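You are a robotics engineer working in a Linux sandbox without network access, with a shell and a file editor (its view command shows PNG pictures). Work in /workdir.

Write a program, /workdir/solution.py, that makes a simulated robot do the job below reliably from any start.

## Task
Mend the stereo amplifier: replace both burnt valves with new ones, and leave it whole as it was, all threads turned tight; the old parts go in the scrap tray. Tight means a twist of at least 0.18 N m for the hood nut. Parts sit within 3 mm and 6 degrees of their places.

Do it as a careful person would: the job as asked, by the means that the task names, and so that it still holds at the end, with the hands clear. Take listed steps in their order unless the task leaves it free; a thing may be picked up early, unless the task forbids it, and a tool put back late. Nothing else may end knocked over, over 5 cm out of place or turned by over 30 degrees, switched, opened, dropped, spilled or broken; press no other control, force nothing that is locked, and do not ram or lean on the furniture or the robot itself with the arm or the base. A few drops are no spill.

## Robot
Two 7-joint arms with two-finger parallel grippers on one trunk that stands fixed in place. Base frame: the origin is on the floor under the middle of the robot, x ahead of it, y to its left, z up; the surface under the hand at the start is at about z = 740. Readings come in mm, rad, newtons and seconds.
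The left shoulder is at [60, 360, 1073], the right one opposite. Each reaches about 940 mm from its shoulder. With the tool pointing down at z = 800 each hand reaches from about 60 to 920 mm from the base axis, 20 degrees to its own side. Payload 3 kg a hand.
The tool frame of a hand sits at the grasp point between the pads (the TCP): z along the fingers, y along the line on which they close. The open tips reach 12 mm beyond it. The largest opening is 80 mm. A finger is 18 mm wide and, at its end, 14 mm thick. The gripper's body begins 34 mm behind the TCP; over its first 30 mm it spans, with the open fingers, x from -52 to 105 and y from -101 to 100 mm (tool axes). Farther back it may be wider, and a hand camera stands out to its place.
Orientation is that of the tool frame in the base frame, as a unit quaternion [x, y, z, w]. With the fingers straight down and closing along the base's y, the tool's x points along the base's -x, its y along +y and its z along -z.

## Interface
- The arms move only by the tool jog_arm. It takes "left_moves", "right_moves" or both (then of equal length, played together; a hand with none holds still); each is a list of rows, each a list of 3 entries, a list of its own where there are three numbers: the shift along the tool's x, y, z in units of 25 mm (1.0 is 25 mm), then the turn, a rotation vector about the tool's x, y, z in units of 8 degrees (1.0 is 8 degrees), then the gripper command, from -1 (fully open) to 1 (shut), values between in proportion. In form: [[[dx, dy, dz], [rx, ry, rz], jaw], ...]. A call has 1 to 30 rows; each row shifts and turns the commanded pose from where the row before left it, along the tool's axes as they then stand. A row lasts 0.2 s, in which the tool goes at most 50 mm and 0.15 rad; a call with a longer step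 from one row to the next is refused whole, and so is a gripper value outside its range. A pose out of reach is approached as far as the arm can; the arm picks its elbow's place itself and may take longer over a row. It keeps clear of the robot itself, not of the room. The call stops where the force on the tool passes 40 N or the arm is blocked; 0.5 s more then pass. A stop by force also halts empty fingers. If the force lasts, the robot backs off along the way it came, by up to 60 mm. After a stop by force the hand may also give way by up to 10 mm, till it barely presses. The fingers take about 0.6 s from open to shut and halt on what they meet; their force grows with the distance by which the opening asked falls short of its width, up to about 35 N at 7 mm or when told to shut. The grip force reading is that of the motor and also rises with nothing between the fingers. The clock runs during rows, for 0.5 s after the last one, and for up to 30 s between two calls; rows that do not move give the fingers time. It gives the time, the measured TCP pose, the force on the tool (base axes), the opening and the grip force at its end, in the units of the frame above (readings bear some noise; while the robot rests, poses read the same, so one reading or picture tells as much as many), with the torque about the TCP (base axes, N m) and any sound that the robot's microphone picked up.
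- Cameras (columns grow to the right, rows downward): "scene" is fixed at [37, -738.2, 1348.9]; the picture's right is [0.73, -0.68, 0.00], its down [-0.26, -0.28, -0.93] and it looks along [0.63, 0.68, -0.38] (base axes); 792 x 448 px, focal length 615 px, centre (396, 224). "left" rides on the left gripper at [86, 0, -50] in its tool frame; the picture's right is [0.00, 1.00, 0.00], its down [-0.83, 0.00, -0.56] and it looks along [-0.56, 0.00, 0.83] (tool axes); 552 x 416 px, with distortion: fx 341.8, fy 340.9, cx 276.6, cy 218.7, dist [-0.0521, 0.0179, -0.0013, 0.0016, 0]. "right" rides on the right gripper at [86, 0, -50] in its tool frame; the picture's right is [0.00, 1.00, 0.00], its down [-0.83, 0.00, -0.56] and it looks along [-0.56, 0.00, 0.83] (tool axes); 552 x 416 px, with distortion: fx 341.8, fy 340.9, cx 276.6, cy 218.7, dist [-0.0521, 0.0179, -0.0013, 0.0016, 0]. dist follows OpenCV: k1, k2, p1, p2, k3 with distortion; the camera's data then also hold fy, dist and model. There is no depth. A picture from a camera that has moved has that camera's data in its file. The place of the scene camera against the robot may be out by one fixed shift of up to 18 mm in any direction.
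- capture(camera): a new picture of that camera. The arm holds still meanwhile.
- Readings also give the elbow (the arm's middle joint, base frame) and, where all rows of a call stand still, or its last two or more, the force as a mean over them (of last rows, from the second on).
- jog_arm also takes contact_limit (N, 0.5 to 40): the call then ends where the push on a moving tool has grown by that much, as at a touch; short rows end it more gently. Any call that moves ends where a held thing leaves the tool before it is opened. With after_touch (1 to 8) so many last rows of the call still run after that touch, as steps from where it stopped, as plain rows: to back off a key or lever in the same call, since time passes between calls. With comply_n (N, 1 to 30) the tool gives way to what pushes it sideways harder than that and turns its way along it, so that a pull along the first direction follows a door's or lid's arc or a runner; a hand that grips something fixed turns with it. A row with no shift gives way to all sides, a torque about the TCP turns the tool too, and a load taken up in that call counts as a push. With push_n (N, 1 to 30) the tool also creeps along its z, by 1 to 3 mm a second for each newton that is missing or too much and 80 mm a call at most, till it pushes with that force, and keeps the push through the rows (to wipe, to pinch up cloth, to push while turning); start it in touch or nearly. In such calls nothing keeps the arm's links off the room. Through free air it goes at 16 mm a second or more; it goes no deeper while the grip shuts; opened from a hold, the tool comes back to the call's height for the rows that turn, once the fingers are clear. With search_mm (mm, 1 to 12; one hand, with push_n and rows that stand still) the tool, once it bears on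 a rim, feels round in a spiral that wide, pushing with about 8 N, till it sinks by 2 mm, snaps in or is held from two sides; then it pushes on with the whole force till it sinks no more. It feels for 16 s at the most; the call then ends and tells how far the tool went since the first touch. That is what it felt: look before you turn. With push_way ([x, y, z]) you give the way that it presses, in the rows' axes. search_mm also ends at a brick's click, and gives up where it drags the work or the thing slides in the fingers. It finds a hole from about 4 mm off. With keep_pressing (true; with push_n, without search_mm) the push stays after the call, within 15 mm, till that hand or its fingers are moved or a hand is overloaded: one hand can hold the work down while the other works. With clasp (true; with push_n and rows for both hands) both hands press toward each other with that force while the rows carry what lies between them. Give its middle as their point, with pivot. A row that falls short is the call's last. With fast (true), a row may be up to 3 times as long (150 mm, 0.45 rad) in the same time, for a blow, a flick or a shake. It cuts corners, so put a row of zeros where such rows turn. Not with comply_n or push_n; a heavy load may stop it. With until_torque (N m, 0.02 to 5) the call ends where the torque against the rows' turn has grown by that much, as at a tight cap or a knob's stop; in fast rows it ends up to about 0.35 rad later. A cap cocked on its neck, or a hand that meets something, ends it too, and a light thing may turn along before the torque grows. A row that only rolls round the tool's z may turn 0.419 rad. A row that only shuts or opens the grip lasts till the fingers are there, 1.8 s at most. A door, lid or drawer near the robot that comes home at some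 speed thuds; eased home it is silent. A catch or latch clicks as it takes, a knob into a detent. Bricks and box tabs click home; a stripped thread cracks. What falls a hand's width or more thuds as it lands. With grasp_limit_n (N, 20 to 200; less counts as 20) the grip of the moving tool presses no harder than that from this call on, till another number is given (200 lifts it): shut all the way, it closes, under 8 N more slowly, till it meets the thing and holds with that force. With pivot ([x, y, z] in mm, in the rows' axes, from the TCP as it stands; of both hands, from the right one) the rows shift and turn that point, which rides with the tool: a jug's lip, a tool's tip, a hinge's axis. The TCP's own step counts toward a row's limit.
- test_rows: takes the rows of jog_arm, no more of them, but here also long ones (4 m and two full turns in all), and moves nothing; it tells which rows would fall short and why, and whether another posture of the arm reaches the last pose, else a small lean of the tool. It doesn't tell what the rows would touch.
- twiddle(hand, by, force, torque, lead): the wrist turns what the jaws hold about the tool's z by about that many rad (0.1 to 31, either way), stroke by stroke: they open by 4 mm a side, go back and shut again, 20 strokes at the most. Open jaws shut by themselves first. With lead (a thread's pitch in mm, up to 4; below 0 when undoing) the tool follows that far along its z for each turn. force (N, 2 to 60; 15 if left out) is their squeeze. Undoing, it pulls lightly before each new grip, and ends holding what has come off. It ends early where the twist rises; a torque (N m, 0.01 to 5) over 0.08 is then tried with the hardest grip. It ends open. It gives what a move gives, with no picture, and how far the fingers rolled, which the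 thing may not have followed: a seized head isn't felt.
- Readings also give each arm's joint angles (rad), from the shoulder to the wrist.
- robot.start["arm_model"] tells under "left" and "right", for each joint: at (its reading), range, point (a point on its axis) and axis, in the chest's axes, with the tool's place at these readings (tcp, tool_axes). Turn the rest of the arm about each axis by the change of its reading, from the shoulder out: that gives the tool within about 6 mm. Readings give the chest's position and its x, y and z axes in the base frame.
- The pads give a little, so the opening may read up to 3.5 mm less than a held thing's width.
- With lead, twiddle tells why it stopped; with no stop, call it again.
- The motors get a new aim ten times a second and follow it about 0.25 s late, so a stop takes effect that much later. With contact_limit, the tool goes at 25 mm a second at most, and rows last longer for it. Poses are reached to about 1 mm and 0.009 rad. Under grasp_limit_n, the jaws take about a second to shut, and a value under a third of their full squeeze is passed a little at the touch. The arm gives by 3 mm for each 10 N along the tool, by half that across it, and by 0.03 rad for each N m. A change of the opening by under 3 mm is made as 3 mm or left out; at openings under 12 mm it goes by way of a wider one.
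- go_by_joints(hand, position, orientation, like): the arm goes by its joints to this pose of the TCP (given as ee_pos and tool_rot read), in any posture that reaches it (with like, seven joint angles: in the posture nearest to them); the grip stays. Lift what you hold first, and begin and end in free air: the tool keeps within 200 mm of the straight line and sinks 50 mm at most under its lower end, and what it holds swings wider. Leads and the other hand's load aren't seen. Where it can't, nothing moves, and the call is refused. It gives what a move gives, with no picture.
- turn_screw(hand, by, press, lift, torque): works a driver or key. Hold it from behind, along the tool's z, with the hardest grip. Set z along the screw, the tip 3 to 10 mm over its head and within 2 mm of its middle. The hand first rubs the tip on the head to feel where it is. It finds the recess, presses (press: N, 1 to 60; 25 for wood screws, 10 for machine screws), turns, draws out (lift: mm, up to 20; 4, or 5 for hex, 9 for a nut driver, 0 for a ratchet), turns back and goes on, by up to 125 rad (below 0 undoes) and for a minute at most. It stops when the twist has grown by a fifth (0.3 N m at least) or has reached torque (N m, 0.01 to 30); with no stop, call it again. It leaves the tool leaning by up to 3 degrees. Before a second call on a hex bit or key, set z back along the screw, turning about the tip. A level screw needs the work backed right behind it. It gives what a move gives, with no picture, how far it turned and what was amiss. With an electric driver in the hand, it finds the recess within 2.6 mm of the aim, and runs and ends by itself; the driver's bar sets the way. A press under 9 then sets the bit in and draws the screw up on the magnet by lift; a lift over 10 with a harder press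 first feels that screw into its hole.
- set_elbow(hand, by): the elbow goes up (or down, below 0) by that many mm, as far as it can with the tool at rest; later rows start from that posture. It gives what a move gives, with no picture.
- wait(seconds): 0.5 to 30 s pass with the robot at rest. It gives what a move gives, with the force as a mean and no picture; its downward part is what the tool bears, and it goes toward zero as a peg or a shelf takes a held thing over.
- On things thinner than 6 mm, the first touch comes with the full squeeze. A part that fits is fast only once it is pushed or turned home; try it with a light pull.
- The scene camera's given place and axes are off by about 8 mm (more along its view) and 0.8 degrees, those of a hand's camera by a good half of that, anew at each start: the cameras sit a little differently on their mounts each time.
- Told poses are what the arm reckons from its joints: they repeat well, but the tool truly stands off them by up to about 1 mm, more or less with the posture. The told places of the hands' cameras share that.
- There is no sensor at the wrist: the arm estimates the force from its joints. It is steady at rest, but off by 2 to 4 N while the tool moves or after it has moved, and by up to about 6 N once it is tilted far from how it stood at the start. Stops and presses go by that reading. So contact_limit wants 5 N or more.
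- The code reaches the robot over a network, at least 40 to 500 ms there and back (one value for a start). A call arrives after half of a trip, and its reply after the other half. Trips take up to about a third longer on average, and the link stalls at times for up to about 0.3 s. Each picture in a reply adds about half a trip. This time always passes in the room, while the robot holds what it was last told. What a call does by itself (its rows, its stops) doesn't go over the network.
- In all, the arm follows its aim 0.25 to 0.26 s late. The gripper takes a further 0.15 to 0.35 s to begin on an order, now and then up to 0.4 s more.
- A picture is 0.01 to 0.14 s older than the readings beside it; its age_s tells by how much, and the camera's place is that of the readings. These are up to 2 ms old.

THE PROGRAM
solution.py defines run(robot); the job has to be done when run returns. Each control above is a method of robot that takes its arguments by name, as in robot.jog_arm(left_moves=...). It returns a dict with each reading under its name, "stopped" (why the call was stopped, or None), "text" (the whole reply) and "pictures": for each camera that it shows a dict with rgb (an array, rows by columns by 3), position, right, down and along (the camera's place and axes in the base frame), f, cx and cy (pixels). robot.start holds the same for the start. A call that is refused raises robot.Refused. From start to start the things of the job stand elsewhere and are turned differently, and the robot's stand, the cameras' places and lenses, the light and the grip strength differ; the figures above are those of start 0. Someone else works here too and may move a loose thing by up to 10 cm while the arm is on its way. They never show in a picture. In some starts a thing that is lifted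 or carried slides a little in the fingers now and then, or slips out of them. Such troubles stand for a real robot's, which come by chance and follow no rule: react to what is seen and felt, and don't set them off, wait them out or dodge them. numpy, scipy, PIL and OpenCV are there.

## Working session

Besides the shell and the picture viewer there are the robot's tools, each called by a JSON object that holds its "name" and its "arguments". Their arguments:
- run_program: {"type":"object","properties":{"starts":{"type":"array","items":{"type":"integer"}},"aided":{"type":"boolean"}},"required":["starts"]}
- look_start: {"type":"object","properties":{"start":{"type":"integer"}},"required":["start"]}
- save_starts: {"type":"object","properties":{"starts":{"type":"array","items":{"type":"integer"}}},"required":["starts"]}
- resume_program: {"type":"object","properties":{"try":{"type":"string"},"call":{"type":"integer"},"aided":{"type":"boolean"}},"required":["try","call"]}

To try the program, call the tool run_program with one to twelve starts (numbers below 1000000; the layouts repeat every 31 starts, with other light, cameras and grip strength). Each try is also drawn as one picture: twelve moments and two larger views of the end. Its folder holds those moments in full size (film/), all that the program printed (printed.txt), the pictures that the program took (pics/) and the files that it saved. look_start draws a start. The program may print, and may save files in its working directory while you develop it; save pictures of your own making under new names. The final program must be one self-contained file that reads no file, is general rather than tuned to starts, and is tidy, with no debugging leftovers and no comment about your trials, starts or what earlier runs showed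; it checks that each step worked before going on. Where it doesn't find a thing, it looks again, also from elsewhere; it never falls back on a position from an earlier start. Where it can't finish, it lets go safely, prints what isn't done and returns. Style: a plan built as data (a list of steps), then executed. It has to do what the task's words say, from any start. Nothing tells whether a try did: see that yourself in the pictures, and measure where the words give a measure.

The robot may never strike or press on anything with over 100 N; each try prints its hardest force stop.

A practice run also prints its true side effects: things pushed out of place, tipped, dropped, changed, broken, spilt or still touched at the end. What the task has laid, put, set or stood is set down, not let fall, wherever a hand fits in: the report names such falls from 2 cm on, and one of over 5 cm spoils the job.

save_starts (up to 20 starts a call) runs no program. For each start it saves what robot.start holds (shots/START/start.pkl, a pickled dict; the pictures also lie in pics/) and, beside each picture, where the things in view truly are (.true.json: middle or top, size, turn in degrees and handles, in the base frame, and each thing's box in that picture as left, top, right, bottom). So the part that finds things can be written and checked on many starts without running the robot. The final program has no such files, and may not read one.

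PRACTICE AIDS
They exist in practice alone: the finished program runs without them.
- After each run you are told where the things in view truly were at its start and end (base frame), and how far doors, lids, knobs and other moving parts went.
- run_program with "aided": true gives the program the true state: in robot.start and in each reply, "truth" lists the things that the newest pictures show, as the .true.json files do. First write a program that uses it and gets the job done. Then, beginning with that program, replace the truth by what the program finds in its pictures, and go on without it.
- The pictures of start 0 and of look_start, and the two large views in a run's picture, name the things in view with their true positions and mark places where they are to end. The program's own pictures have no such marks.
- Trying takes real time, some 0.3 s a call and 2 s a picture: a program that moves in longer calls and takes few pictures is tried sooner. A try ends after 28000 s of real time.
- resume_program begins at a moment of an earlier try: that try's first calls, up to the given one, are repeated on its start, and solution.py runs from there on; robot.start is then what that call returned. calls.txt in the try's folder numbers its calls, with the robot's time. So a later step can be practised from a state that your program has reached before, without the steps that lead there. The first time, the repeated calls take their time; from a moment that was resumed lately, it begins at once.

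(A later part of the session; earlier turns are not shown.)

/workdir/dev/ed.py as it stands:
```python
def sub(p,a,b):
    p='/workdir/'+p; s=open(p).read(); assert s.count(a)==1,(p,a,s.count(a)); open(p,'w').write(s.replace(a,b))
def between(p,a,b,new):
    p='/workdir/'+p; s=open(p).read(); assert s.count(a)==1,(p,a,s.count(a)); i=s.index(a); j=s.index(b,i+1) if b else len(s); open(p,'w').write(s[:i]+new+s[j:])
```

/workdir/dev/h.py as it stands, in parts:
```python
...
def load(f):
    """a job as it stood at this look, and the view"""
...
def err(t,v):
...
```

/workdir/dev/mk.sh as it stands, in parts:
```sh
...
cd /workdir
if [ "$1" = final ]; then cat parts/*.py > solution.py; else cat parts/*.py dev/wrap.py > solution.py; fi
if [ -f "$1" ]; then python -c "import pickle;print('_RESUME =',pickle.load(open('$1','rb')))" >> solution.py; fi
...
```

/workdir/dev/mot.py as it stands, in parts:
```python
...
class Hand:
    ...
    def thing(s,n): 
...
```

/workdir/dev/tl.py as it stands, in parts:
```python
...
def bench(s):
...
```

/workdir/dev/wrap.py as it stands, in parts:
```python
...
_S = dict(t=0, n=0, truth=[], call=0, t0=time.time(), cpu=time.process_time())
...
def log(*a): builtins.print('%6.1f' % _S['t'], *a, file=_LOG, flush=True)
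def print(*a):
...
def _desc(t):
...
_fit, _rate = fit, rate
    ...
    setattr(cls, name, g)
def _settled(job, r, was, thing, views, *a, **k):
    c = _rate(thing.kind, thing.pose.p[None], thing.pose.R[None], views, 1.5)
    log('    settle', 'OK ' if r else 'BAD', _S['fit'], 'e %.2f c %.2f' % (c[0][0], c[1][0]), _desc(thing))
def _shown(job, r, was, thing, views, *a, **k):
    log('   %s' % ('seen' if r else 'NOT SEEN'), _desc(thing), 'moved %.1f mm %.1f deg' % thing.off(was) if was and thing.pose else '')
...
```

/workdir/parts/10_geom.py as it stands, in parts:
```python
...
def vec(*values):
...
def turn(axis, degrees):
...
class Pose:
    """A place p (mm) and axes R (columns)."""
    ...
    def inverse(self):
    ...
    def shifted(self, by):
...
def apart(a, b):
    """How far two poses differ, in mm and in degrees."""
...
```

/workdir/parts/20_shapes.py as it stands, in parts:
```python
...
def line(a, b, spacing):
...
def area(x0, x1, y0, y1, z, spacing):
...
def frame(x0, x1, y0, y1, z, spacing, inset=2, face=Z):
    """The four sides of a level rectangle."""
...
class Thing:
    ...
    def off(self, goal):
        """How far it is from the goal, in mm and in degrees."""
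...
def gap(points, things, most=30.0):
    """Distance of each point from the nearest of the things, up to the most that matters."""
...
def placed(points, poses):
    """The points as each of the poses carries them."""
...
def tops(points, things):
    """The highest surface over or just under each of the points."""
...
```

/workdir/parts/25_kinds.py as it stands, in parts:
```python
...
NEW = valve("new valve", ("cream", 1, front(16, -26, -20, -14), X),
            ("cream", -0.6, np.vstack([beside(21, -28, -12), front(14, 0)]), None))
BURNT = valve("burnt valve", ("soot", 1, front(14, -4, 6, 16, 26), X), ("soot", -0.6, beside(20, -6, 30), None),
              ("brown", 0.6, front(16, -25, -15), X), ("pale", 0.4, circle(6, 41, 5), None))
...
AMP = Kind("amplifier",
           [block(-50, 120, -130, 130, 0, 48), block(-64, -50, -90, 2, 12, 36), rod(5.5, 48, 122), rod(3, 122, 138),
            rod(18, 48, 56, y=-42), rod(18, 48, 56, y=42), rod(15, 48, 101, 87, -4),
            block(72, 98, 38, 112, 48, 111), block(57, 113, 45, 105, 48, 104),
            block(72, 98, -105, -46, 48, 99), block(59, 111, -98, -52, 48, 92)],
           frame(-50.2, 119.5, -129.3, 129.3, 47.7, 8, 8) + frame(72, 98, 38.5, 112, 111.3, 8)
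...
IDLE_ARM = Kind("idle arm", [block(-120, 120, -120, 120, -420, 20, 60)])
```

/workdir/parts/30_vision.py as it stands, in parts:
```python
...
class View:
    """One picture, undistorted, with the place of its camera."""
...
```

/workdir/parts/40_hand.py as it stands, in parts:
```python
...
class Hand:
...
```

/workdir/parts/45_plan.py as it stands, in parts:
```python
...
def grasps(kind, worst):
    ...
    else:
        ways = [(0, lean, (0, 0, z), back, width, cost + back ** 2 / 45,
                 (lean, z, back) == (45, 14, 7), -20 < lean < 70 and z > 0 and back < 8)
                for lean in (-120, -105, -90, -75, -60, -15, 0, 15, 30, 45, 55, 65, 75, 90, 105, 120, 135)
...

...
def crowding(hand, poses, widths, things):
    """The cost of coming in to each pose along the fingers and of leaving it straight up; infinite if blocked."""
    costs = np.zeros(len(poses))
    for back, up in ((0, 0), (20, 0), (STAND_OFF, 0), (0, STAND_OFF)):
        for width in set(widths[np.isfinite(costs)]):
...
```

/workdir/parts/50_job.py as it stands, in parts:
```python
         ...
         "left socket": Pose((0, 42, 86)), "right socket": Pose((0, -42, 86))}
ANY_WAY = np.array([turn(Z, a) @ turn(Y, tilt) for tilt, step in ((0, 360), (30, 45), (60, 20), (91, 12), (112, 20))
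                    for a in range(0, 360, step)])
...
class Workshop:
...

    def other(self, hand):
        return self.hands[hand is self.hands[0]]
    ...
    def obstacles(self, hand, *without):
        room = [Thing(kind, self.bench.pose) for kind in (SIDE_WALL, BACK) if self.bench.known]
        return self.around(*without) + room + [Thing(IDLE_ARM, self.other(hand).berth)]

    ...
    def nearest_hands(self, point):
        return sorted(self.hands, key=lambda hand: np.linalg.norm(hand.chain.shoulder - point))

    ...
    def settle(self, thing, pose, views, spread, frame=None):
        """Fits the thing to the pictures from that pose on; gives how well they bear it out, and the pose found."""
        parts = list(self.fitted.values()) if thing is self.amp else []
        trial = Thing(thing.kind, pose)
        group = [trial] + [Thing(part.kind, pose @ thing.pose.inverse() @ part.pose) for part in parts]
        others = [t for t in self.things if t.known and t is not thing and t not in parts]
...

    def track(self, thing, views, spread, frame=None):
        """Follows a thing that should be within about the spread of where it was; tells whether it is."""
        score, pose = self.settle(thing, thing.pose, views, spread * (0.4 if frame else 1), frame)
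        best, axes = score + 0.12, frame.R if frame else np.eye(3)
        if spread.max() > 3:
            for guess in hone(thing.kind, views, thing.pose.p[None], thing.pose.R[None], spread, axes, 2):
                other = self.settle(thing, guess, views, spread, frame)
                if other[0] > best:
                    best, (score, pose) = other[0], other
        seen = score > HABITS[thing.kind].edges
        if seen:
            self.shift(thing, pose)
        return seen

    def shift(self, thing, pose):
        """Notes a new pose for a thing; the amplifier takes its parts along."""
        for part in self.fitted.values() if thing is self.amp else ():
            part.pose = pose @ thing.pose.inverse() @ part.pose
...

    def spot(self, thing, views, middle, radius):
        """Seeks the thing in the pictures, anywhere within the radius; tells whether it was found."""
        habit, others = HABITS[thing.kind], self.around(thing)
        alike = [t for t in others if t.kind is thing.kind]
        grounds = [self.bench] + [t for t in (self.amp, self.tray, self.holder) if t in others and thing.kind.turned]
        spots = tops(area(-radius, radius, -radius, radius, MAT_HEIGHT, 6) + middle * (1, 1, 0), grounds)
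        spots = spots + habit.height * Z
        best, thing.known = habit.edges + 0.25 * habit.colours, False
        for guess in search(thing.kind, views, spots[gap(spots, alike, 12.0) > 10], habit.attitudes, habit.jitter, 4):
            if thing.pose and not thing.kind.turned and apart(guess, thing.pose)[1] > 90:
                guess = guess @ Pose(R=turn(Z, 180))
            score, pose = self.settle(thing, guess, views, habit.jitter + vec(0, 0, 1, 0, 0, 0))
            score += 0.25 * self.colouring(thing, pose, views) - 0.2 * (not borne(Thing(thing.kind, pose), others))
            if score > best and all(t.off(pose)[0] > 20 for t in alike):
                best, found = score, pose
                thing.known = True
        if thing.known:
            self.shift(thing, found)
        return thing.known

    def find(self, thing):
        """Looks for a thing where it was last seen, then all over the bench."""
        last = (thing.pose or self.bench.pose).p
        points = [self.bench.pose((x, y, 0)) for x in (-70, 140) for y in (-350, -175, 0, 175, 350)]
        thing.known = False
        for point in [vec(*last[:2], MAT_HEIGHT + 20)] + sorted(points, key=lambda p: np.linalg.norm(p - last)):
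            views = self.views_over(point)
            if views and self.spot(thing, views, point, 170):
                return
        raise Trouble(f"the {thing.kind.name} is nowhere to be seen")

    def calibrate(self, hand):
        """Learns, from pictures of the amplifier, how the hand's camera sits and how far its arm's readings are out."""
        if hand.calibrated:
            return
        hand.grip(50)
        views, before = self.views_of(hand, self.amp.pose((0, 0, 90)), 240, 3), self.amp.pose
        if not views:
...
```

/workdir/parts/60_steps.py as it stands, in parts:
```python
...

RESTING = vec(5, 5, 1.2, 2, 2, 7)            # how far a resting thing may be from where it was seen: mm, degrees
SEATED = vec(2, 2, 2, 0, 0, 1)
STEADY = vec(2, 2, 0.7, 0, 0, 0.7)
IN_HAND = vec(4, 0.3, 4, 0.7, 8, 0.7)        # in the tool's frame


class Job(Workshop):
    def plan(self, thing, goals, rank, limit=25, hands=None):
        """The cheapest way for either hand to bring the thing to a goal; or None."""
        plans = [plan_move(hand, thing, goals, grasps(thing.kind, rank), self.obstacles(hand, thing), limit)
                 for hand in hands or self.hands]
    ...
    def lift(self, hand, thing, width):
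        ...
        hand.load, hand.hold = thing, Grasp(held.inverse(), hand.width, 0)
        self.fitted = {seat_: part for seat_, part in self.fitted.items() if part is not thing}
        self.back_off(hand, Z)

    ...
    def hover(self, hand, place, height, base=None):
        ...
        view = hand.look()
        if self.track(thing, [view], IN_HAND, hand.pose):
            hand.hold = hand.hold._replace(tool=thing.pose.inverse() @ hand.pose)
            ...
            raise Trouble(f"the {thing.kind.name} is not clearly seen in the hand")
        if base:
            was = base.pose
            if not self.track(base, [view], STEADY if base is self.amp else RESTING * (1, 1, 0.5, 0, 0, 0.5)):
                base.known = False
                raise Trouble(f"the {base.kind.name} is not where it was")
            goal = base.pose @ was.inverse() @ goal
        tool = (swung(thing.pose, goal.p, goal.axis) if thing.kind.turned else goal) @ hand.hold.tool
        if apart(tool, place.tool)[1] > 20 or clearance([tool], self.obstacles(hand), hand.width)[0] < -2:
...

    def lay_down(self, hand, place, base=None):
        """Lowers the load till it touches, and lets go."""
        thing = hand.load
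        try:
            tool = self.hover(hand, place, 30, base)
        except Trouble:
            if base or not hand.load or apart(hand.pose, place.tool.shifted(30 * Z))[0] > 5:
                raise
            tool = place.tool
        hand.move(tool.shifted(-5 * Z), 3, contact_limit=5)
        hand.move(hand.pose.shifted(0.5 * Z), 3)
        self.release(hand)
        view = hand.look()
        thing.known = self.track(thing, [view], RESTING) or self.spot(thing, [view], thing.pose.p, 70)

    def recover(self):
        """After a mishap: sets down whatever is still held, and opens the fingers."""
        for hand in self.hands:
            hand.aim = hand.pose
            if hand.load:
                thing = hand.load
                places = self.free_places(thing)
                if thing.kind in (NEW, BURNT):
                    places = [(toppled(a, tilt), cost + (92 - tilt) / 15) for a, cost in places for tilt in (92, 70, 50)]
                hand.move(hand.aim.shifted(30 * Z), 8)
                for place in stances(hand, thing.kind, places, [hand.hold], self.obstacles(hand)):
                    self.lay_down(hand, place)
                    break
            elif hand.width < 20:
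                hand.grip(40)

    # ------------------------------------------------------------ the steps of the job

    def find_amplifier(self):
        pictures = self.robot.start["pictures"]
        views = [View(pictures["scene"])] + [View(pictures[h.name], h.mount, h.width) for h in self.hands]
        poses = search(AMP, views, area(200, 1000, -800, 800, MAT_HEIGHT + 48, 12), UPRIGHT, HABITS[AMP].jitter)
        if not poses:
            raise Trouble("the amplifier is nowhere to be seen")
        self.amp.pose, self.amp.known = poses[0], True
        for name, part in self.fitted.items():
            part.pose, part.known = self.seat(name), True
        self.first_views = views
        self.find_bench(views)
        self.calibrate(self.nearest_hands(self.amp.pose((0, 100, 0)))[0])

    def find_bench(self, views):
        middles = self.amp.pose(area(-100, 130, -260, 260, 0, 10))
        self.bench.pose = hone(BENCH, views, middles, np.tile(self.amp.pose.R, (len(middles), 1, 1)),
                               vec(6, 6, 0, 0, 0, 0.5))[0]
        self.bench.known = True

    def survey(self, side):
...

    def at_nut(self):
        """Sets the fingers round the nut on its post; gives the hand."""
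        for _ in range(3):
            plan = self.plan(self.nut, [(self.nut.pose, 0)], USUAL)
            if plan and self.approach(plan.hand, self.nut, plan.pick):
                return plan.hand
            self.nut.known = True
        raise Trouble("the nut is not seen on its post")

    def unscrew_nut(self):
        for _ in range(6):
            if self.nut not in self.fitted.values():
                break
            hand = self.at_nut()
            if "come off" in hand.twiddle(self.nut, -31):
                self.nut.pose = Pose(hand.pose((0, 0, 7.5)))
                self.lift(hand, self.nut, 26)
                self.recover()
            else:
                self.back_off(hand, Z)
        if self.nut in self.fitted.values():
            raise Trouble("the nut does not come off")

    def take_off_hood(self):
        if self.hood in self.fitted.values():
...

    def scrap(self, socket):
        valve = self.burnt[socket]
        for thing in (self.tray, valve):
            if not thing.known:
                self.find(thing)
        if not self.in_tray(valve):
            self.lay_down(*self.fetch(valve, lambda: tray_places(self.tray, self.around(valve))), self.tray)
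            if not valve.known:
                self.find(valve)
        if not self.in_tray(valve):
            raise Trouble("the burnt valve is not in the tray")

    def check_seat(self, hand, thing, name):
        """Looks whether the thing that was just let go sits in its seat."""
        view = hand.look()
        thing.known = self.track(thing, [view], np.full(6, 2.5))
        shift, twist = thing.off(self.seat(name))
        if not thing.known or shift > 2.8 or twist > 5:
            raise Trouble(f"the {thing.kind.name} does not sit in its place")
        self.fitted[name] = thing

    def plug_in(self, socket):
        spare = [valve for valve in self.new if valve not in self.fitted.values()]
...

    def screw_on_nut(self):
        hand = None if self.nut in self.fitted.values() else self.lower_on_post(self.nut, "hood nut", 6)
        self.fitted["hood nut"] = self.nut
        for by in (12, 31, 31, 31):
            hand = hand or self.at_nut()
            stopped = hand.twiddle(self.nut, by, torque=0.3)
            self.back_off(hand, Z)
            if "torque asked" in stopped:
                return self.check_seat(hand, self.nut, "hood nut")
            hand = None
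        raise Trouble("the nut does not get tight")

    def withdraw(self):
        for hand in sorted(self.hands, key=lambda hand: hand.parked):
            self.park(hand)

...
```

View /workdir/v/a.png

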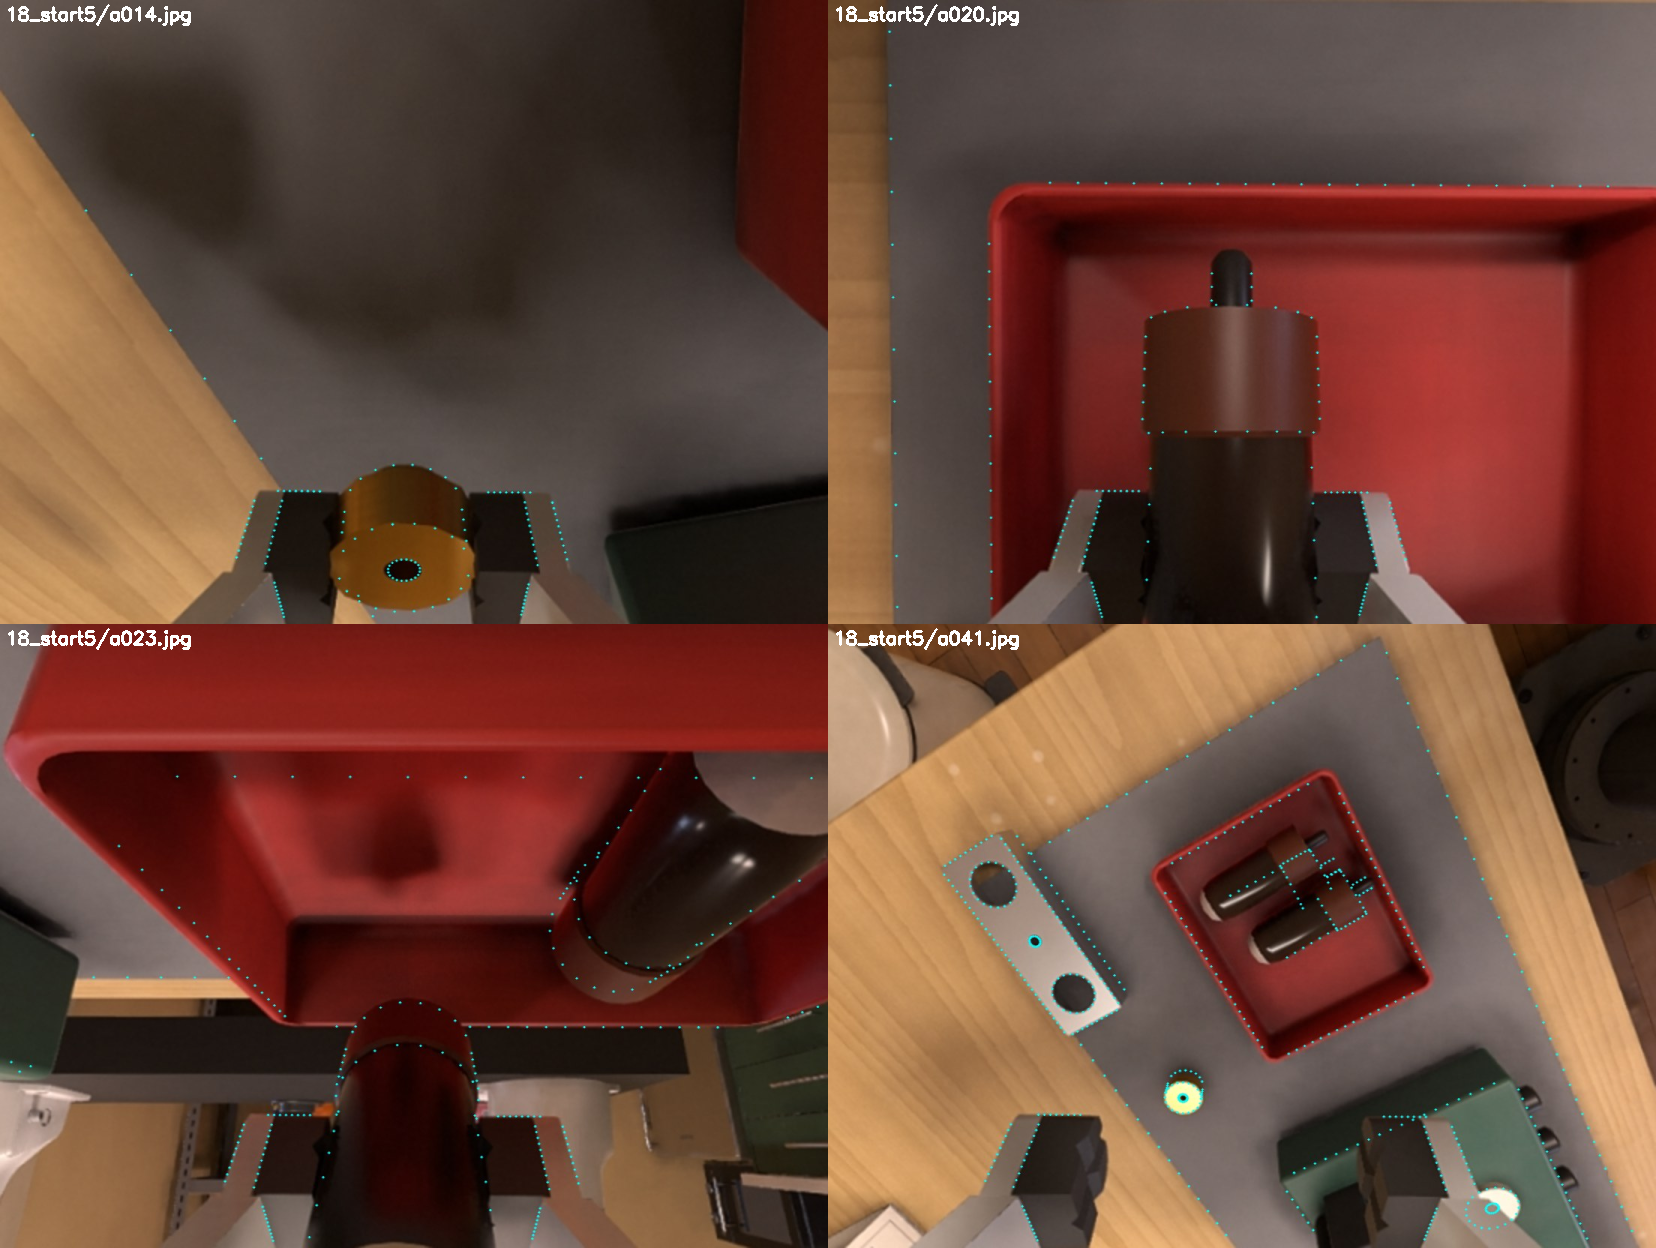

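```bash
cd /workdir; cat > /tmp/e.py <<'EOF'
exec(open('/workdir/dev/ed.py').read())
sub('dev/wrap.py','''def _settled(job, r, was, thing, views, *a, **k):
    c = _rate(thing.kind, thing.pose.p[None], thing.pose.R[None], views, 1.5)
    log('    settle', 'OK ' if r else 'BAD', _S['fit'], 'e %.2f c %.2f' % (c[0][0], c[1][0]), _desc(thing))
''','''def _settled(job, r, was, thing, pose, views, *a, **k):
    c = _rate(thing.kind, r[1].p[None], r[1].R[None], views, 1.5)
    log('    settle %.2f' % r[0], _S['fit'], 'c %.2f' % c[1][0], _desc(Thing(thing.kind, r[1])))
''')
sub('parts/45_plan.py','''    costs = np.zeros(len(poses))
    for back, up in''','''    sight = gap(placed(line(CAMERA.p, 0.2 * CAMERA.p, 6), poses), things, 13.0).min(1)
    costs = 0.2 * (13 - sight)                             # for what stands between the camera and the fingers
    for back, up in''')
sub('parts/45_plan.py','''width, cost + back ** 2 / 45,
''','''width, cost + back ** 2 / 45 + 1.5 * (abs(lean) < 20),
''')
between('parts/50_job.py','''    def track(self''','''    def shift(self''','''    def track(self, thing, views, spread, frame=None):
        """Follows a thing that should be within about the spread of where it was; tells whether it is."""
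        score, pose = self.settle(thing, thing.pose, views, spread * (0.4 if frame else 1), frame)
        best, axes = score + 0.05, frame.R if frame else np.eye(3)
        if spread.max() > 3:
            for guess in hone(thing.kind, views, thing.pose.p[None], thing.pose.R[None], spread, axes, 2):
                other = self.settle(thing, guess, views, spread, frame)
                merit = other[0] - vec(*thing.off(other[1])) @ (0.012, 0.003)
                if merit > best:
                    best, (score, pose) = merit, other
        seen = score > HABITS[thing.kind].edges
        if seen:
            self.shift(thing, pose)
        return seen

''')
EOF
python /tmp/e.py; cat dev/lib.py | head -30; cat dev/p3.py; export OMP_NUM_THREADS=1; time python dev/u2.py '018*' 2>&1 | cut -c1-190
```

```text
import glob,pickle,time,json,sys,os
for f in sorted(glob.glob('/workdir/parts/*.py')): exec(compile(open(f).read().replace('        self.low = (self.solids','        self.groups = list(edges); self.low = (self.solids'),f,'exec'))
np.set_printoptions(precision=2, suppress=True, linewidth=170)
def angle_between(a,b): return np.degrees(np.arccos(np.clip(np.dot(unit(a), unit(b)), -1, 1)))
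def level(x,y,z,yaw): return Pose((x,y,z),turn(Z,yaw))
def along(p,axis): return swung(Pose(),p,unit(axis))
def loadv(f,mount=Pose()):
    d=pickle.load(open(f,'rb')); p=d['pic']; r=d['read']
    h=min(('left','right'),key=lambda h:np.linalg.norm(np.array(r.get(h+'_ee_pos',(1e4,0,0)))-p['position']))
    v=View(p,mount,r.get(h+'_width',80.0)); v.truth=r.get('truth'); v.name=f; return v
def truths(s):
    T={}
    for c in ('scene','left','right'):
        for t in json.load(open(f'/workdir/shots/{s%31}/pics/000_{c}.true.json'))['things']: T[(t['name'],tuple(t.get('centre',t.get('top'))))]=t
    return list(T.values())
def trueamp(s):
    t=[t for t in truths(s) if t['name']=='hood nut'][0]; return level(*t['centre'][:2],748,t['yaw']+90)
def world(s):
    A=trueamp(s); T=lambda k,*p:Thing(k,A@Pose(p))
    return dict(amp=T(AMP,0,0,0),hood=T(HOOD,0,0,125),nut=T(NUT,0,0,133),b0=T(BURNT,0,-42,86),b1=T(BURNT,0,42,86),bench=T(BENCH,55,0,0),wall=T(SIDE_WALL,55,0,0),back=T(BACK,55,0,0),tray=T(TRAY,25,-280,0),holder=T(HOLDER,15,260,0))
def six(P): return np.r_[P.p,np.degrees(Rotation.from_matrix(P.R).as_rotvec())]
def draw(v,things,S=1,fing=True,others=None):
    im=np.clip(np.exp(v.image)-20,0,255)[...,::-1].astype(np.uint8); im=cv2.resize(im,None,fx=S,fy=S,interpolation=cv2.INTER_CUBIC)
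    L=[outline(t,v,things if others is None else others) for t in things]+([outline(Thing(v.fingers,v.tool),v,None)] if fing and v.fingers else [])
    for P,_ in L:
        for p in v.project(P)[0]: cv2.circle(im,tuple(np.round(((p+.5)*S-.5)*8).astype(int)),8,(255,255,0),-1,cv2.LINE_AA,3)
    return im
def sheet(ims,cols,out='/workdir/v/a.png'):
    H=max(i.shape[0] for i in ims);W=max(i.shape[1] for i in ims)
    ims=[cv2.copyMakeBorder(i,0,H-i.shape[0],0,W-i.shape[1],0) for i in ims]
exec(open('/workdir/dev/lib.py').read())
VV=pickle.load(open('v/allvalves.pkl','rb'))
def mkjob(s):
    J=Job(Fake(s)); W=world(s)
    for t,w in((J.amp,'amp'),(J.bench,'bench'),(J.tray,'tray'),(J.holder,'holder'),(J.nut,'nut'),(J.hood,'hood'),(J.burnt['left socket'],'b1'),(J.burnt['right socket'],'b0')): t.pose=W[w].pose; t.known=True
    for t,a in zip(J.new,VV[s]): t.pose=Pose(*a); t.known=True
    return J
if __name__=='__main__':
  for s in eval(sys.argv[1]):
    J=mkjob(s); A=J.amp.pose.inverse()
    for t in (J.nut,J.hood,J.burnt['right socket'],J.burnt['left socket']):
        t0=time.time(); G=tray_places(J.tray,J.around(t)) if t.kind is BURNT else J.free_places(t)
        p=J.plan(t,G,FIRM if t is not J.nut else USUAL)
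        print(s,t.kind.name,len(G),desc(p),p and A(p.place.goal.p).round(),p and round(angle_between(p.place.goal.axis,Z)),'%.1fs'%(time.time()-t0),flush=True)
        if p: t.pose=p.place.goal if t.kind is not BURNT else swung(p.place.goal,vec(*p.place.goal.p[:2],768),unit(p.place.goal.axis*(1,1,0)))
        else: t.known=False
start23/v014 | nut | prior 2.6  0.1 | ok  1.3  0.4 [0.71 0.72 0.68] | ok  15.3  6.0 [0.27 0.66 0.71] | BAD 5.3 10.1 [0.33 0.68 0.63] | ok  16.1  6.1 [0.46 0.69 0.70]
start23/v017 | hood | prior 1.3  0.1 | ok  0.7  0.4 [0.77 0.77 0.33] | ok  0.8  0.5 [0.38 0.77 0.36] | ok  0.7  0.8 [0.13 0.79 0.34] | ok  0.8  0.5 [0.18 0.78 0.35]
start23/v020 | burnt | prior 1.5  0.6 | ok  1.7  1.6 [0.70 0.79 0.56] | ok  0.7  4.3 [0.55 0.72 0.60] | ok  1.6  1.8 [0.36 0.76 0.59] | ok  1.8  1.5 [0.40 0.76 0.58]
start23/v023 | burnt | prior 2.2  0.3 | ok  0.5  2.6 [0.74 0.81 0.64] | ok  1.2 26.0 [0.57 0.58 0.83] | ok  2.0  7.4 [0.45 0.54 0.71] | ok  8.1 15.3 [0.57 0.55 0.33]
start23/v024 | burnt | prior 4.3 21.9 | ok  1.1 22.2 [0.71 0.39 0.61] | ok  2.9 16.0 [0.62 0.52 0.26] | ok  5.4 11.2 [0.65 0.63 0.43] | ok  3.8 27.7 [0.00 0.45 0.52]
start23/v029 | new v | prior 2.9  0.0 | ok  1.7  1.2 [0.86 0.89 0.45] | ok  1.8  3.2 [0.80 0.88 0.52] | ok  1.6  1.1 [0.55 0.87 0.74] | ok  2.2  1.8 [0.35 0.84 0.57]
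start23/v030 | new v | prior 2.9 -0.2 | ok  1.1 -0.0 [0.89 0.89 0.56] | ok  1.3  0.4 [0.89 0.89 0.89] | ok  1.3  0.6 [0.34 0.89 0.58] | ok  0.9 -0.7 [0.89 0.89 0.90]
start23/v033 | new v | prior 2.5 -0.4 | ok  1.5  1.2 [0.91 0.87 0.64] | ok  0.8 -0.3 [0.76 0.91 0.56] | ok  0.8 -0.2 [0.54 0.91 0.48] | ok  1.6  1.4 [0.45 0.89 0.69]
start23/v034 | new v | prior 2.5  0.2 | ok  0.7  0.8 [0.89 0.88 0.87] | ok  0.8  1.1 [0.89 0.89 0.89] | ok  0.9  1.3 [0.36 0.89 0.62] | ok  0.5  0.2 [0.89 0.89 0.86]
start23/v037 | new v | prior 2.2 -0.4 | ok  0.8  0.3 [0.89 0.87 0.37] | ok  1.1  0.9 [0.61 0.86 0.79] | ok  0.5 -0.2 [0.48 0.87 0.49] | ok  0.9  0.8 [0.51 0.89 0.41]
start23/v038 | new v | prior 2.4  0.1 | ok  0.6  0.2 [0.88 0.87 0.55] | ok  0.8  0.6 [0.88 0.87 0.60] | ok  0.7  0.5 [0.34 0.90 0.58] | ok  0.5 -0.4 [0.88 0.90 0.72]
start23/v041 | new v | prior 2.9 -0.6 | ok  1.8  1.3 [0.90 0.89 0.40] | ok  2.0  1.8 [0.78 0.89 0.62] | ok  1.7  1.0 [0.47 0.89 0.51] | ok  2.1  2.1 [0.43 0.86 0.81]
start23/v042 | new v | prior 2.6 -0.2 | ok  0.8  0.4 [0.88 0.88 0.84] | ok  1.0  0.7 [0.77 0.87 0.61] | ok  0.7  0.4 [0.36 0.88 0.59] | ok  0.6 -0.5 [0.87 0.89 0.88]
start23/v045 | new v | prior 2.6 -0.1 | ok  1.1 -0.2 [0.89 0.89 0.74] | ok  2.8 -0.4 [0.81 0.89 0.70] | ok  1.3  0.3 [0.45 0.89 0.75] | ok  1.9  1.2 [0.50 0.88 0.60]
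start23/v046 | new v | prior 2.5 -0.3 | ok  1.3  0.3 [0.89 0.88 0.87] | ok  1.4  0.6 [0.88 0.88 0.88] | ok  1.7  1.6 [0.41 0.85 0.89] | ok  1.0 -0.6 [0.88 0.89 0.89]
_start5/v014 | nut | prior 1.2 -0.7 | ok  0.5 -0.2 [0.74 0.60 0.64] | ok  9.8  4.2 [0.14 0.57 0.63] | ok  2.1 -0.8 [0.72 0.65 0.66] | ok  2.5  1.1 [0.70 0.54 0.59]
_start5/v017 | hood | prior 1.5  0.0 | ok  0.7  0.4 [0.72 0.72 0.24] | ok  0.7  0.3 [0.50 0.74 0.37] | ok  0.7  0.3 [0.09 0.73 0.22] | ok  0.8  0.8 [0.41 0.71 0.32]
_start5/v020 | burnt | prior 2.0 -0.1 | ok  1.4 -1.6 [0.78 0.83 0.78] | ok  1.4  1.7 [0.46 0.78 0.38] | ok  1.5  1.4 [0.73 0.77 0.39] | ok  2.0 -2.6 [0.35 0.77 0.80]
_start5/v023 | burnt | prior 1.6  0.2 | ok  0.7 -0.6 [0.77 0.51 0.55] | ok  2.3  2.1 [0.79 0.53 0.58] | ok  1.3 -0.6 [0.71 0.48 0.38] | ok  4.5 15.8 [0.49 0.04 0.32]
_start5/v024 | burnt | prior 1.3 -2.0 | ok  0.9 -2.3 [0.68 0.66 0.65] | ok  2.4  1.5 [0.68 0.66 0.70] | ok  1.6  1.0 [0.67 0.70 0.61] | ok  0.6 -1.2 [0.53 0.56 0.72]
_start5/v045 | new v | prior 1.0  0.1 | ok  2.6  1.7 [0.62 0.57 0.43] | BAD 4.0  0.1 [0.45 0.50 0.43] | ok  1.6  2.0 [0.13 0.66 0.51] | ok  6.2  2.9 [0.34 0.62 0.47]
_start5/v046 | new v | prior 7.0 18.7 | ok  6.5  1.7 [0.33 0.75 0.62] | ok  6.6  1.5 [0.21 0.73 0.61] | ok  6.5  1.7 [0.24 0.75 0.72] | ok  6.7  1.4 [0.16 0.73 0.42]
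_start5/v049 | new v | prior 1.5 -0.0 | ok  0.9  0.6 [0.78 0.36 0.78] | ok  1.8 -3.8 [0.62 0.39 0.42] | ok  0.9  0.6 [0.42 0.50 0.78] | BAD 6.0 -15.0 [0.43 0.45 0.41]
_start5/v052 | new v | prior 1.0  0.3 | ok  0.8  0.6 [0.87 0.87 0.62] | ok  0.8  0.2 [0.61 0.87 0.74] | ok  0.8  0.3 [0.67 0.87 0.61] | ok  0.8  1.4 [0.83 0.87 0.82]
_start5/v055 | new v | prior 1.0 -0.8 | ok  2.6  0.2 [0.75 0.80 0.41] | ok  2.8 -0.1 [0.43 0.79 0.45] | ok  2.8  0.0 [0.33 0.81 0.42] | ok  2.7 -0.0 [0.34 0.46 0.79]
_start5/v058 | hood | prior 1.4  0.2 | ok  0.4  0.2 [0.83 0.82 0.11] | ok  0.4  0.2 [0.29 0.84 0.09] | ok  0.5  0.1 [0.08 0.82 0.28] | ok  0.4  0.1 [0.26 0.80 0.14]
_start5/v059 | hood | prior 1.8  0.1 | ok  0.5  0.1 [0.72 0.73 0.34] | ok  0.5  0.3 [0.52 0.73 0.39] | ok  0.5  0.5 [0.04 0.72 0.44] | ok  0.5  0.3 [0.38 0.73 0.21]
_start5/v062 | hood | prior 1.7  0.5 | ok  0.5  0.7 [0.81 0.81 0.16] | ok  0.5  0.8 [0.28 0.81 0.13] | ok  0.5  0.7 [0.16 0.81 0.52] | ok  0.5  0.9 [0.32 0.80 0.21]
_start5/v063 | hood | prior 1.7 -0.6 | ok  0.4 -0.6 [0.71 0.71 0.43] | ok  0.3 -0.4 [0.28 0.73 0.20] | ok  0.3 -0.2 [0.05 0.71 0.44] | BAD 5.1 13.7 [0.43 0.44 0.13]
_start5/v066 | hood | prior 2.1  0.2 | ok  0.5  0.3 [0.79 0.78 0.15] | ok  0.5  0.2 [0.32 0.80 0.21] | ok  0.5  0.5 [0.23 0.78 0.27] | ok  0.6  0.6 [0.30 0.78 0.09]
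_start5/v067 | hood | prior 1.5 -0.5 | ok  0.5 -0.3 [0.73 0.73 0.44] | ok  0.5  0.2 [0.27 0.72 0.42] | ok  0.5  0.2 [0.10 0.72 0.21] | ok  0.5 -0.3 [0.40 0.73 0.41]
_start5/v070 | hood | prior 1.3  0.2 | ok  0.4  0.3 [0.84 0.85 0.14] | ok  0.4  0.2 [0.31 0.86 0.13] | ok  0.4  0.5 [0.13 0.85 0.28] | ok  0.5  0.5 [0.28 0.85 0.12]
_start5/v071 | hood | prior 1.5  0.0 | ok  0.4  0.1 [0.70 0.71 0.42] | ok  0.4  0.4 [0.26 0.73 0.18] | ok  0.4  0.2 [0.10 0.71 0.00] | ok  0.4  0.3 [0.42 0.74 0.14]
_start5/v074 | hood | prior 1.9  0.4 | ok  0.1  0.6 [0.83 0.84 0.15] | ok  0.1  0.3 [0.23 0.85 0.10] | ok  0.1  0.7 [0.29 0.83 0.13] | ok  0.1  0.9 [0.38 0.83 0.14]
_start5/v075 | hood | prior 2.4 -0.8 | ok  0.3 -0.9 [0.71 0.70 0.21] | ok  0.3 -0.5 [0.37 0.70 0.15] | ok  0.4 -0.9 [0.09 0.72 0.25] | ok  0.4 -1.0 [0.38 0.71 0.20]
real	0m42.767s
user	0m40.991s
sys	0m1.164s
```

```bash
cd /workdir; cat > /tmp/e.py <<'EOF'
exec(open('/workdir/dev/ed.py').read())
between('parts/50_job.py','''    def spot(self''','''    def calibrate(self''','''    def spot(self, thing, views, middle, radius):
        """Seeks the thing in the pictures, anywhere within the radius; tells whether it was found."""
        habit, others = HABITS[thing.kind], self.around(thing, *self.parts(thing))
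        alike = [t for t in others if t.kind is thing.kind]
        grounds = [self.bench] + [t for t in (self.amp, self.tray, self.holder) if t in others and thing.kind.turned]
        spots = tops(area(-radius, radius, -radius, radius, MAT_HEIGHT, 6) + middle * (1, 1, 0), grounds)
        spots = spots + habit.height * Z
        best, found = habit.edges + 0.25 * habit.colours, None
        for guess in search(thing.kind, views, spots[gap(spots, alike, 12.0) > 10], habit.attitudes, habit.jitter, 4):
            if thing.pose and not thing.kind.turned and apart(guess, thing.pose)[1] > 90:
                guess = guess @ Pose(R=turn(Z, 180))
            score, pose = self.settle(thing, guess, views, habit.jitter + vec(0, 0, 1, 0, 0, 0))
            score += 0.25 * self.colouring(thing, pose, views) - 0.2 * (not borne(Thing(thing.kind, pose), others))
            if score > best and all(t.off(pose)[0] > 20 for t in alike):
                best, found = score, pose
        if found:
            self.shift(thing, found)
        thing.known = found is not None
        return thing.known

    def find(self, thing):
        """Looks for a thing where it was last seen, then all over the bench; gives the pictures that show it."""
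        if thing in self.fitted.values():
            thing.known = True
            views = self.find(self.amp)
            if self.track(thing, views, SEATED):
                return views
            self.unseat(thing)
        last = (thing.pose or self.bench.pose).p
        points = [self.bench.pose((x, y, 0)) for x in (-70, 140) for y in (-350, -175, 0, 175, 350)]
        for point in [vec(*last[:2], MAT_HEIGHT + 20)] + sorted(points, key=lambda p: np.linalg.norm(p - last)):
            views = self.views_over(point)
            if views and self.spot(thing, views, point, 170):
                return views
        raise Trouble(f"the {thing.kind.name} is nowhere to be seen")

''')
sub('parts/50_job.py','''    def other(self, hand):''','''    def unseat(self, thing):
        self.fitted = {name: part for name, part in self.fitted.items() if part is not thing}

    def parts(self, thing):
        return list(self.fitted.values()) if thing is self.amp else []

    def other(self, hand):''')
sub('parts/50_job.py','''        parts = list(self.fitted.values()) if thing is self.amp else []
        trial = Thing(thing.kind, pose)
''','''        parts, trial = self.parts(thing), Thing(thing.kind, pose)
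''')
sub('parts/50_job.py','''for part in self.fitted.values() if thing is self.amp else ():''','''for part in self.parts(thing):''')
sub('parts/50_job.py','''        return self.around(*without) + room + [Thing(IDLE_ARM, self.other(hand).berth)]''',
'''        missed = [t for t in (self.amp, self.tray) if t.pose and not t.known]       # likely still near its old place
        return self.around(*without) + missed + room + [Thing(IDLE_ARM, self.other(hand).berth)]''')
sub('parts/50_job.py','''        return sorted(self.hands, key=lambda hand: np.linalg.norm(hand.chain.shoulder - point))''',
'''        """The hands by their fitness to look at a point: the near one, and rather the one that is already out."""
        return sorted(self.hands, key=lambda hand: np.linalg.norm(hand.chain.shoulder - point)
                      + 60 * hand.parked - 1000 * bool(hand.load))''')
sub('parts/50_job.py','''ANY_WAY = ''','''RESTING = vec(5, 5, 1.2, 2, 2, 7)            # how far a resting thing may be from where it was seen: mm, degrees
SEATED = vec(2, 2, 2, 0, 0, 1)
STEADY = vec(2, 2, 0.7, 0, 0, 0.7)
IN_HAND = vec(4, 0.3, 4, 0.7, 8, 0.7)        # in the tool's frame
ANY_WAY = ''')
between('parts/60_steps.py','''RESTING = vec''','''class Job''','')
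sub('parts/60_steps.py','''        self.fitted = {seat_: part for seat_, part in self.fitted.items() if part is not thing}
''','''        self.unseat(thing)
''')
sub('parts/60_steps.py','''        if self.track(thing, [view], IN_HAND, hand.pose):''','''        if self.track(thing, [view], IN_HAND * (0.25 if thing is self.nut else 1, 1, 1, 1, 1, 1), hand.pose):''')
between('parts/60_steps.py','''        if base:
            was''','''        tool = (swung''','''        if base:
            was = base.pose
            if not self.track(base, [view], STEADY):
                base.known = False
                raise Trouble(f"the {base.kind.name} is not where it was")
            goal = base.pose @ was.inverse() @ goal
''')
between('parts/60_steps.py','''    def lay_down(self''','''    # ------------------------------------------------------------ the steps''','''    def lay_down(self, hand, place, base=None):
        """Lowers the load till it touches, and lets go."""
        thing = hand.load
        tool = self.hover(hand, place, 90 if base else 30, base)
        hand.move(tool.shifted(30 * Z), 10)
        hand.move(tool.shifted(-5 * Z), 3, contact_limit=5)
        if hand.pose.p[2] > tool.p[2] + 12:
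            self.back_off(hand, Z)
            self.review(place.goal.p)
            raise Trouble(f"something is in the way of the {thing.kind.name}")
        hand.move(hand.pose.shifted(0.5 * Z), 3)
        self.release(hand)
        thing.known = False
        if not base:
            view = hand.look()
            thing.known = self.track(thing, [view], RESTING) or self.spot(thing, [view], thing.pose.p, 70)

    def review(self, point):
        """Looks over a part of the mat and notes where the loose things there are now."""
        views = self.views_over(point)
        for thing in (self.tray, self.holder, self.hood, self.nut, *self.new, *self.burnt.values()):
            loose = thing not in self.fitted.values() and all(hand.load is not thing for hand in self.hands)
            if loose and views and (not thing.known or np.linalg.norm(thing.pose.p - point) < 130):
                if not (thing.known and self.track(thing, views, STEADY)):
                    self.spot(thing, views, point, 190)

    def recover(self):
        """After a mishap: finds the large things anew, sets down whatever is still held, and opens the fingers."""
        for hand in self.hands:
            hand.aim = hand.pose
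            if not hand.load and hand.width < 20:
                hand.grip(40)
        for thing in (self.amp, self.tray):
            if thing.pose and not thing.known:
                self.find(thing)
        for hand in (hand for hand in self.hands if hand.load):
            thing = hand.load
            hand.move(hand.aim.shifted(30 * Z), 8)
            if thing.kind is BURNT:
                places = tray_places(self.tray, self.around())
            else:
                places = self.free_places(thing)
            if thing.kind is NEW:
                places = [(toppled(a, tilt), cost + (92 - tilt) / 15) for a, cost in places for tilt in (92, 70, 50)]
            for place in islice(stances(hand, thing.kind, places, [hand.hold], self.obstacles(hand)), 1):
                self.lay_down(hand, place, self.tray if thing.kind is BURNT else None)

''')
between('parts/60_steps.py','''    def find_amplifier(self''','''    def find_bench(self''','''    def find_amplifier(self):
        if self.first_views:
            self.withdraw()
            views = [View(self.robot.capture(camera="scene")["pictures"]["scene"])]
            views += self.views_of(self.hands[1], vec(620, -50, MAT_HEIGHT + 48), 420, 1)
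        else:
            pictures = self.robot.start["pictures"]
            views = [View(pictures["scene"])] + [View(pictures[h.name], h.mount, h.width) for h in self.hands]
        self.first_views = views
        poses = search(AMP, views, area(200, 1000, -800, 800, MAT_HEIGHT + 48, 12), UPRIGHT, HABITS[AMP].jitter)
        if not poses:
            raise Trouble("the amplifier is nowhere to be seen")
        self.amp.pose, self.amp.known = poses[0], True
        for name, part in self.fitted.items():
            part.pose, part.known = self.seat(name), True
        self.find_bench(views)
        self.calibrate(self.nearest_hands(self.amp.pose((0, 100, 0)))[0])

''')
sub('parts/60_steps.py','''class Job(Workshop):
''','''class Job(Workshop):
    first_views = ()                         # the pictures from which the bench is placed

''')
between('parts/60_steps.py','''    def at_nut(self''','''    def unscrew_nut(self''','''    def at_nut(self):
        """Sets the fingers round the nut on its post; gives the hand, or None if the nut was not there."""
        plan = self.plan(self.nut, [(self.nut.pose, 0)], USUAL)
        if not plan:
            raise Trouble("the nut is out of reach")
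        if self.approach(plan.hand, self.nut, plan.pick):
            return plan.hand
        self.find(self.nut)
        return None

''')
between('parts/60_steps.py','''    def unscrew_nut(self''','''    def take_off_hood(self''','''    def unscrew_nut(self):
        for _ in range(8):
            if self.nut not in self.fitted.values():
                return
            hand = self.at_nut()
            if hand and "come off" in hand.twiddle(self.nut, -31):
                self.nut.pose = Pose(hand.pose((0, 0, 7.5)))
                self.lift(hand, self.nut, 26)
                self.recover()
            elif hand:
                self.back_off(hand, Z)
        raise Trouble("the nut does not come off")

''')
between('parts/60_steps.py','''    def scrap(self''','''    def plug_in(self''','''    def scrap(self, socket):
        valve = self.burnt[socket]
        for _ in range(3):
            if valve not in self.fitted.values():
                self.review(self.tray.pose((0, 0, 20)))
            for thing in (self.tray, valve):
                if not thing.known:
                    self.find(thing)
            if self.in_tray(valve):
                return
            self.lay_down(*self.fetch(valve, lambda: tray_places(self.tray, self.around(valve))), self.tray)
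        raise Trouble("the burnt valve is not in the tray")

    def check_seat(self, hand, thing, name):
        """Looks whether the thing that was just let go sits in its seat."""
        seat_ = self.seat(name)
        thing.known = self.track(thing, [hand.look()], np.full(6, 2.0))
        if not thing.known or abs(thing.pose.p[2] - seat_.p[2]) > 3 or max(thing.off(seat_) / vec(5, 6)) > 1:
            raise Trouble(f"the {thing.kind.name} does not sit in its place")
        self.fitted[name], thing.pose = thing, seat_

''')
between('parts/60_steps.py','''    def screw_on_nut(self''','''    def withdraw(self''','''    def screw_on_nut(self):
        for _ in range(6):
            if self.nut in self.fitted.values():
                hand, by = self.at_nut(), 31
            else:
                hand, by = self.lower_on_post(self.nut, "hood nut", 6), 12
                self.fitted["hood nut"] = self.nut
            if hand:
                stopped = hand.twiddle(self.nut, by, torque=0.3)
                self.back_off(hand, Z)
                if "torque asked" in stopped:
                    return self.check_seat(hand, self.nut, "hood nut")
        raise Trouble("the nut does not get tight")

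''')
EOF
python /tmp/e.py; export OMP_NUM_THREADS=1; cat > dev/u3.py <<'EOF'
# spot things in logged pictures: u3.py run kindname views...   (pairs joined by +)
exec(open('/workdir/dev/h.py').read())
_s=Workshop.settle; L=[]
def st(self,thing,pose,views,*a,**k):
    r=_s(self,thing,pose,views,*a,**k); e=err(Thing(thing.kind,r[1]),views[-1])
    L.append('%.2f/%.2f/%d(%.0f,%.0f)'%(r[0],self.colouring(thing,r[1],views),borne(Thing(thing.kind,r[1]),self.around(thing)),np.linalg.norm(e[0]),e[1])); return r
Workshop.settle=st
for spec in sys.argv[3:]:
    JV=[load(f'/workdir/runs/{sys.argv[1]}/v{int(n):03d}.pkl') for n in spec.split('+')]; J=JV[-1][0]; views=[v for _,v in JV]
    ts=[t for t in J.things if t.kind.name.startswith(sys.argv[2]) and t not in J.fitted.values()]
    c=views[-1].camera; point=c.p+c.R[:,2]*(768-c.p[2])/c.R[2,2]
    J.tray.known=True
    for t in ts: t.known=False
    for t in ts:
        L.clear(); t0=time.time(); ok=J.spot(t,views,point,170)
        print(spec,ok,ok and err(t,views[-1]),*L,'%.1fs'%(time.time()-t0),flush=True)
EOF
python dev/u3.py 018_start5 burnt 26+27 29+30 32+33 35+36 37+38 40+41 9+10;  python dev/u3.py 018_start5 hood 26+27 32+33 35+36 37+38 40+41; python dev/u3.py 018_start5 nut 26+27 29+30 32+33 35+36 37+38 40+41
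```

```text
26+27 True (array([-1.06,  1.22, -0.19]), np.float64(0.00453396849660237)) 0.87/0.83/1(2,0) 0.87/0.82/1(2,0) 0.83/0.80/1(2,0) 0.87/0.83/1(2,0) 1.7s
26+27 True (array([-0.97,  1.7 , -0.34]), np.float64(0.004533970381601193)) 0.83/0.80/1(2,0) 0.83/0.80/1(2,0) 0.73/0.70/1(3,-14) 0.83/0.79/1(2,0) 0.9s
29+30 True (array([-0.91,  0.86, -0.37]), np.float64(0.004533948031394175)) 0.88/0.75/1(1,0) 0.86/0.79/1(2,0) 0.87/0.75/1(1,0) 0.87/0.75/1(1,0) 1.6s
29+30 True (array([-0.86,  1.46, -0.24]), np.float64(0.004533949257321979)) 0.86/0.79/1(2,0) 0.86/0.78/1(2,0) 0.79/0.71/1(3,-10) 0.74/0.66/1(5,11) 0.9s
32+33 True (array([-1.06,  1.62,  0.14]), np.float64(0.004533977393535338)) 0.85/0.70/1(2,0) 0.87/0.70/1(2,0) 0.85/0.70/1(2,0) 0.85/0.70/1(2,0) 1.6s
32+33 True (array([-1.3 ,  1.16, -0.22]), np.float64(0.004533978295157226)) 0.85/0.70/1(2,0) 0.85/0.70/1(2,0) 0.85/0.70/1(2,0) 0.85/0.70/1(2,0) 0.9s
35+36 True (array([-1.24,  1.24,  0.67]), np.float64(0.004533968516923892)) 0.58/0.47/1(5,-9) 0.62/0.48/1(3,-14) 0.83/0.45/1(2,0) 0.58/0.48/1(2,-15) 1.2s
35+36 True (array([-3.19,  4.75, -7.25]), np.float64(-3.5667065014189916)) 0.71/0.45/1(3,-5) 0.79/0.53/1(9,-4) 0.65/0.49/1(3,-14) 0.78/0.49/1(2,0) 0.6s
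37+38 True (array([ 1.44,  9.49, -7.29]), np.float64(-31.67536373449994)) 0.64/0.50/1(12,-32) 0.62/0.51/0(4,-0) 0.59/0.34/0(22,-65) 0.66/0.48/0(19,-35) 1.2s
37+38 True (array([ 18.97,   7.61, -12.22]), np.float64(-55.39133496181642)) 0.66/0.54/0(24,-55) 0.41/0.56/0(19,-33) 0.42/0.33/0(26,-51) 0.47/0.44/1(3,0) 0.6s
40+41 True (array([-1.12,  0.94,  0.39]), np.float64(0.0045339643631052695)) 0.88/0.75/1(2,0) 0.79/0.74/1(1,0) 0.73/0.69/1(2,-8) 0.88/0.75/1(2,0) 1.4s
40+41 True (array([-0.82,  1.07,  0.3 ]), np.float64(0.004533959723190151)) 0.78/0.74/1(1,0) 0.78/0.74/1(1,0) 0.79/0.74/1(1,0) 0.79/0.74/1(1,0) 0.7s
26+27 True (array([-1.68,  1.36,  1.2 ]), np.float64(0.46703968287524217)) 0.82/1.00/1(2,0) 0.40/1.00/1(32,1) 0.35/1.00/1(54,3) 0.29/1.00/1(284,5) 2.5s
32+33 True (array([-1.51,  1.11,  0.53]), np.float64(0.6071894824275296)) 0.81/1.00/1(2,1) 0.29/0.85/1(156,2) 0.18/0.95/1(161,3) 0.29/0.85/1(143,3) 2.6s
35+36 True (array([-1.25,  1.2 ,  0.84]), np.float64(0.09290444266317045)) 0.89/0.99/1(2,0) 0.32/1.00/1(143,2) 0.32/1.00/1(138,1) 0.30/1.00/1(122,2) 1.5s
37+38 True (array([-1.34,  1.07,  1.02]), np.float64(0.21520499257947154)) 0.92/1.00/1(2,0) 0.34/1.00/1(156,1) 0.33/1.00/1(132,0) 0.33/1.00/1(133,1) 1.8s
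40+41 True (array([-1.25,  0.97,  0.26]), np.float64(0.1941659369377958)) 0.87/1.00/1(2,0) 0.43/0.97/1(32,1) 0.17/1.00/1(106,2) 0.18/1.00/1(91,2) 2.7s
26+27 True (array([-0.42,  2.24,  2.06]), np.float64(9.982881843060813)) 0.87/0.15/1(3,8) 0.92/0.16/1(3,10) 0.83/0.15/1(2,0) 0.83/0.15/1(2,0) 0.8s
29+30 True (array([-311.36,  -96.04,    1.27]), np.float64(61.09813011190754)) 0.55/0.49/1(326,61) 0.56/0.42/1(326,62) 0.57/0.40/1(326,117) 0.51/0.50/1(326,114) 0.7s
32+33 True (array([-0.15,  3.38,  1.11]), np.float64(15.568720529574913)) 0.84/0.51/1(3,14) 0.87/0.51/1(3,13) 0.90/0.49/1(4,16) 0.87/0.48/1(3,15) 0.7s
35+36 True (array([-0.44,  1.73,  0.7 ]), np.float64(0.0)) 0.82/0.21/1(2,0) 0.82/0.21/1(2,0) 0.83/0.21/1(2,0) 0.83/0.21/1(2,0) 0.8s
37+38 True (array([-0.52,  1.43,  0.67]), np.float64(0.0)) 0.80/0.45/1(2,0) 0.79/0.45/1(2,0) 0.79/0.45/1(2,0) 0.79/0.45/1(2,0) 0.8s
40+41 True (array([-0.8 ,  1.18,  0.54]), np.float64(0.0)) 0.81/0.44/1(2,0) 0.74/0.48/1(2,8) 0.76/0.52/1(2,13) 0.81/0.44/1(2,0) 0.7s
```

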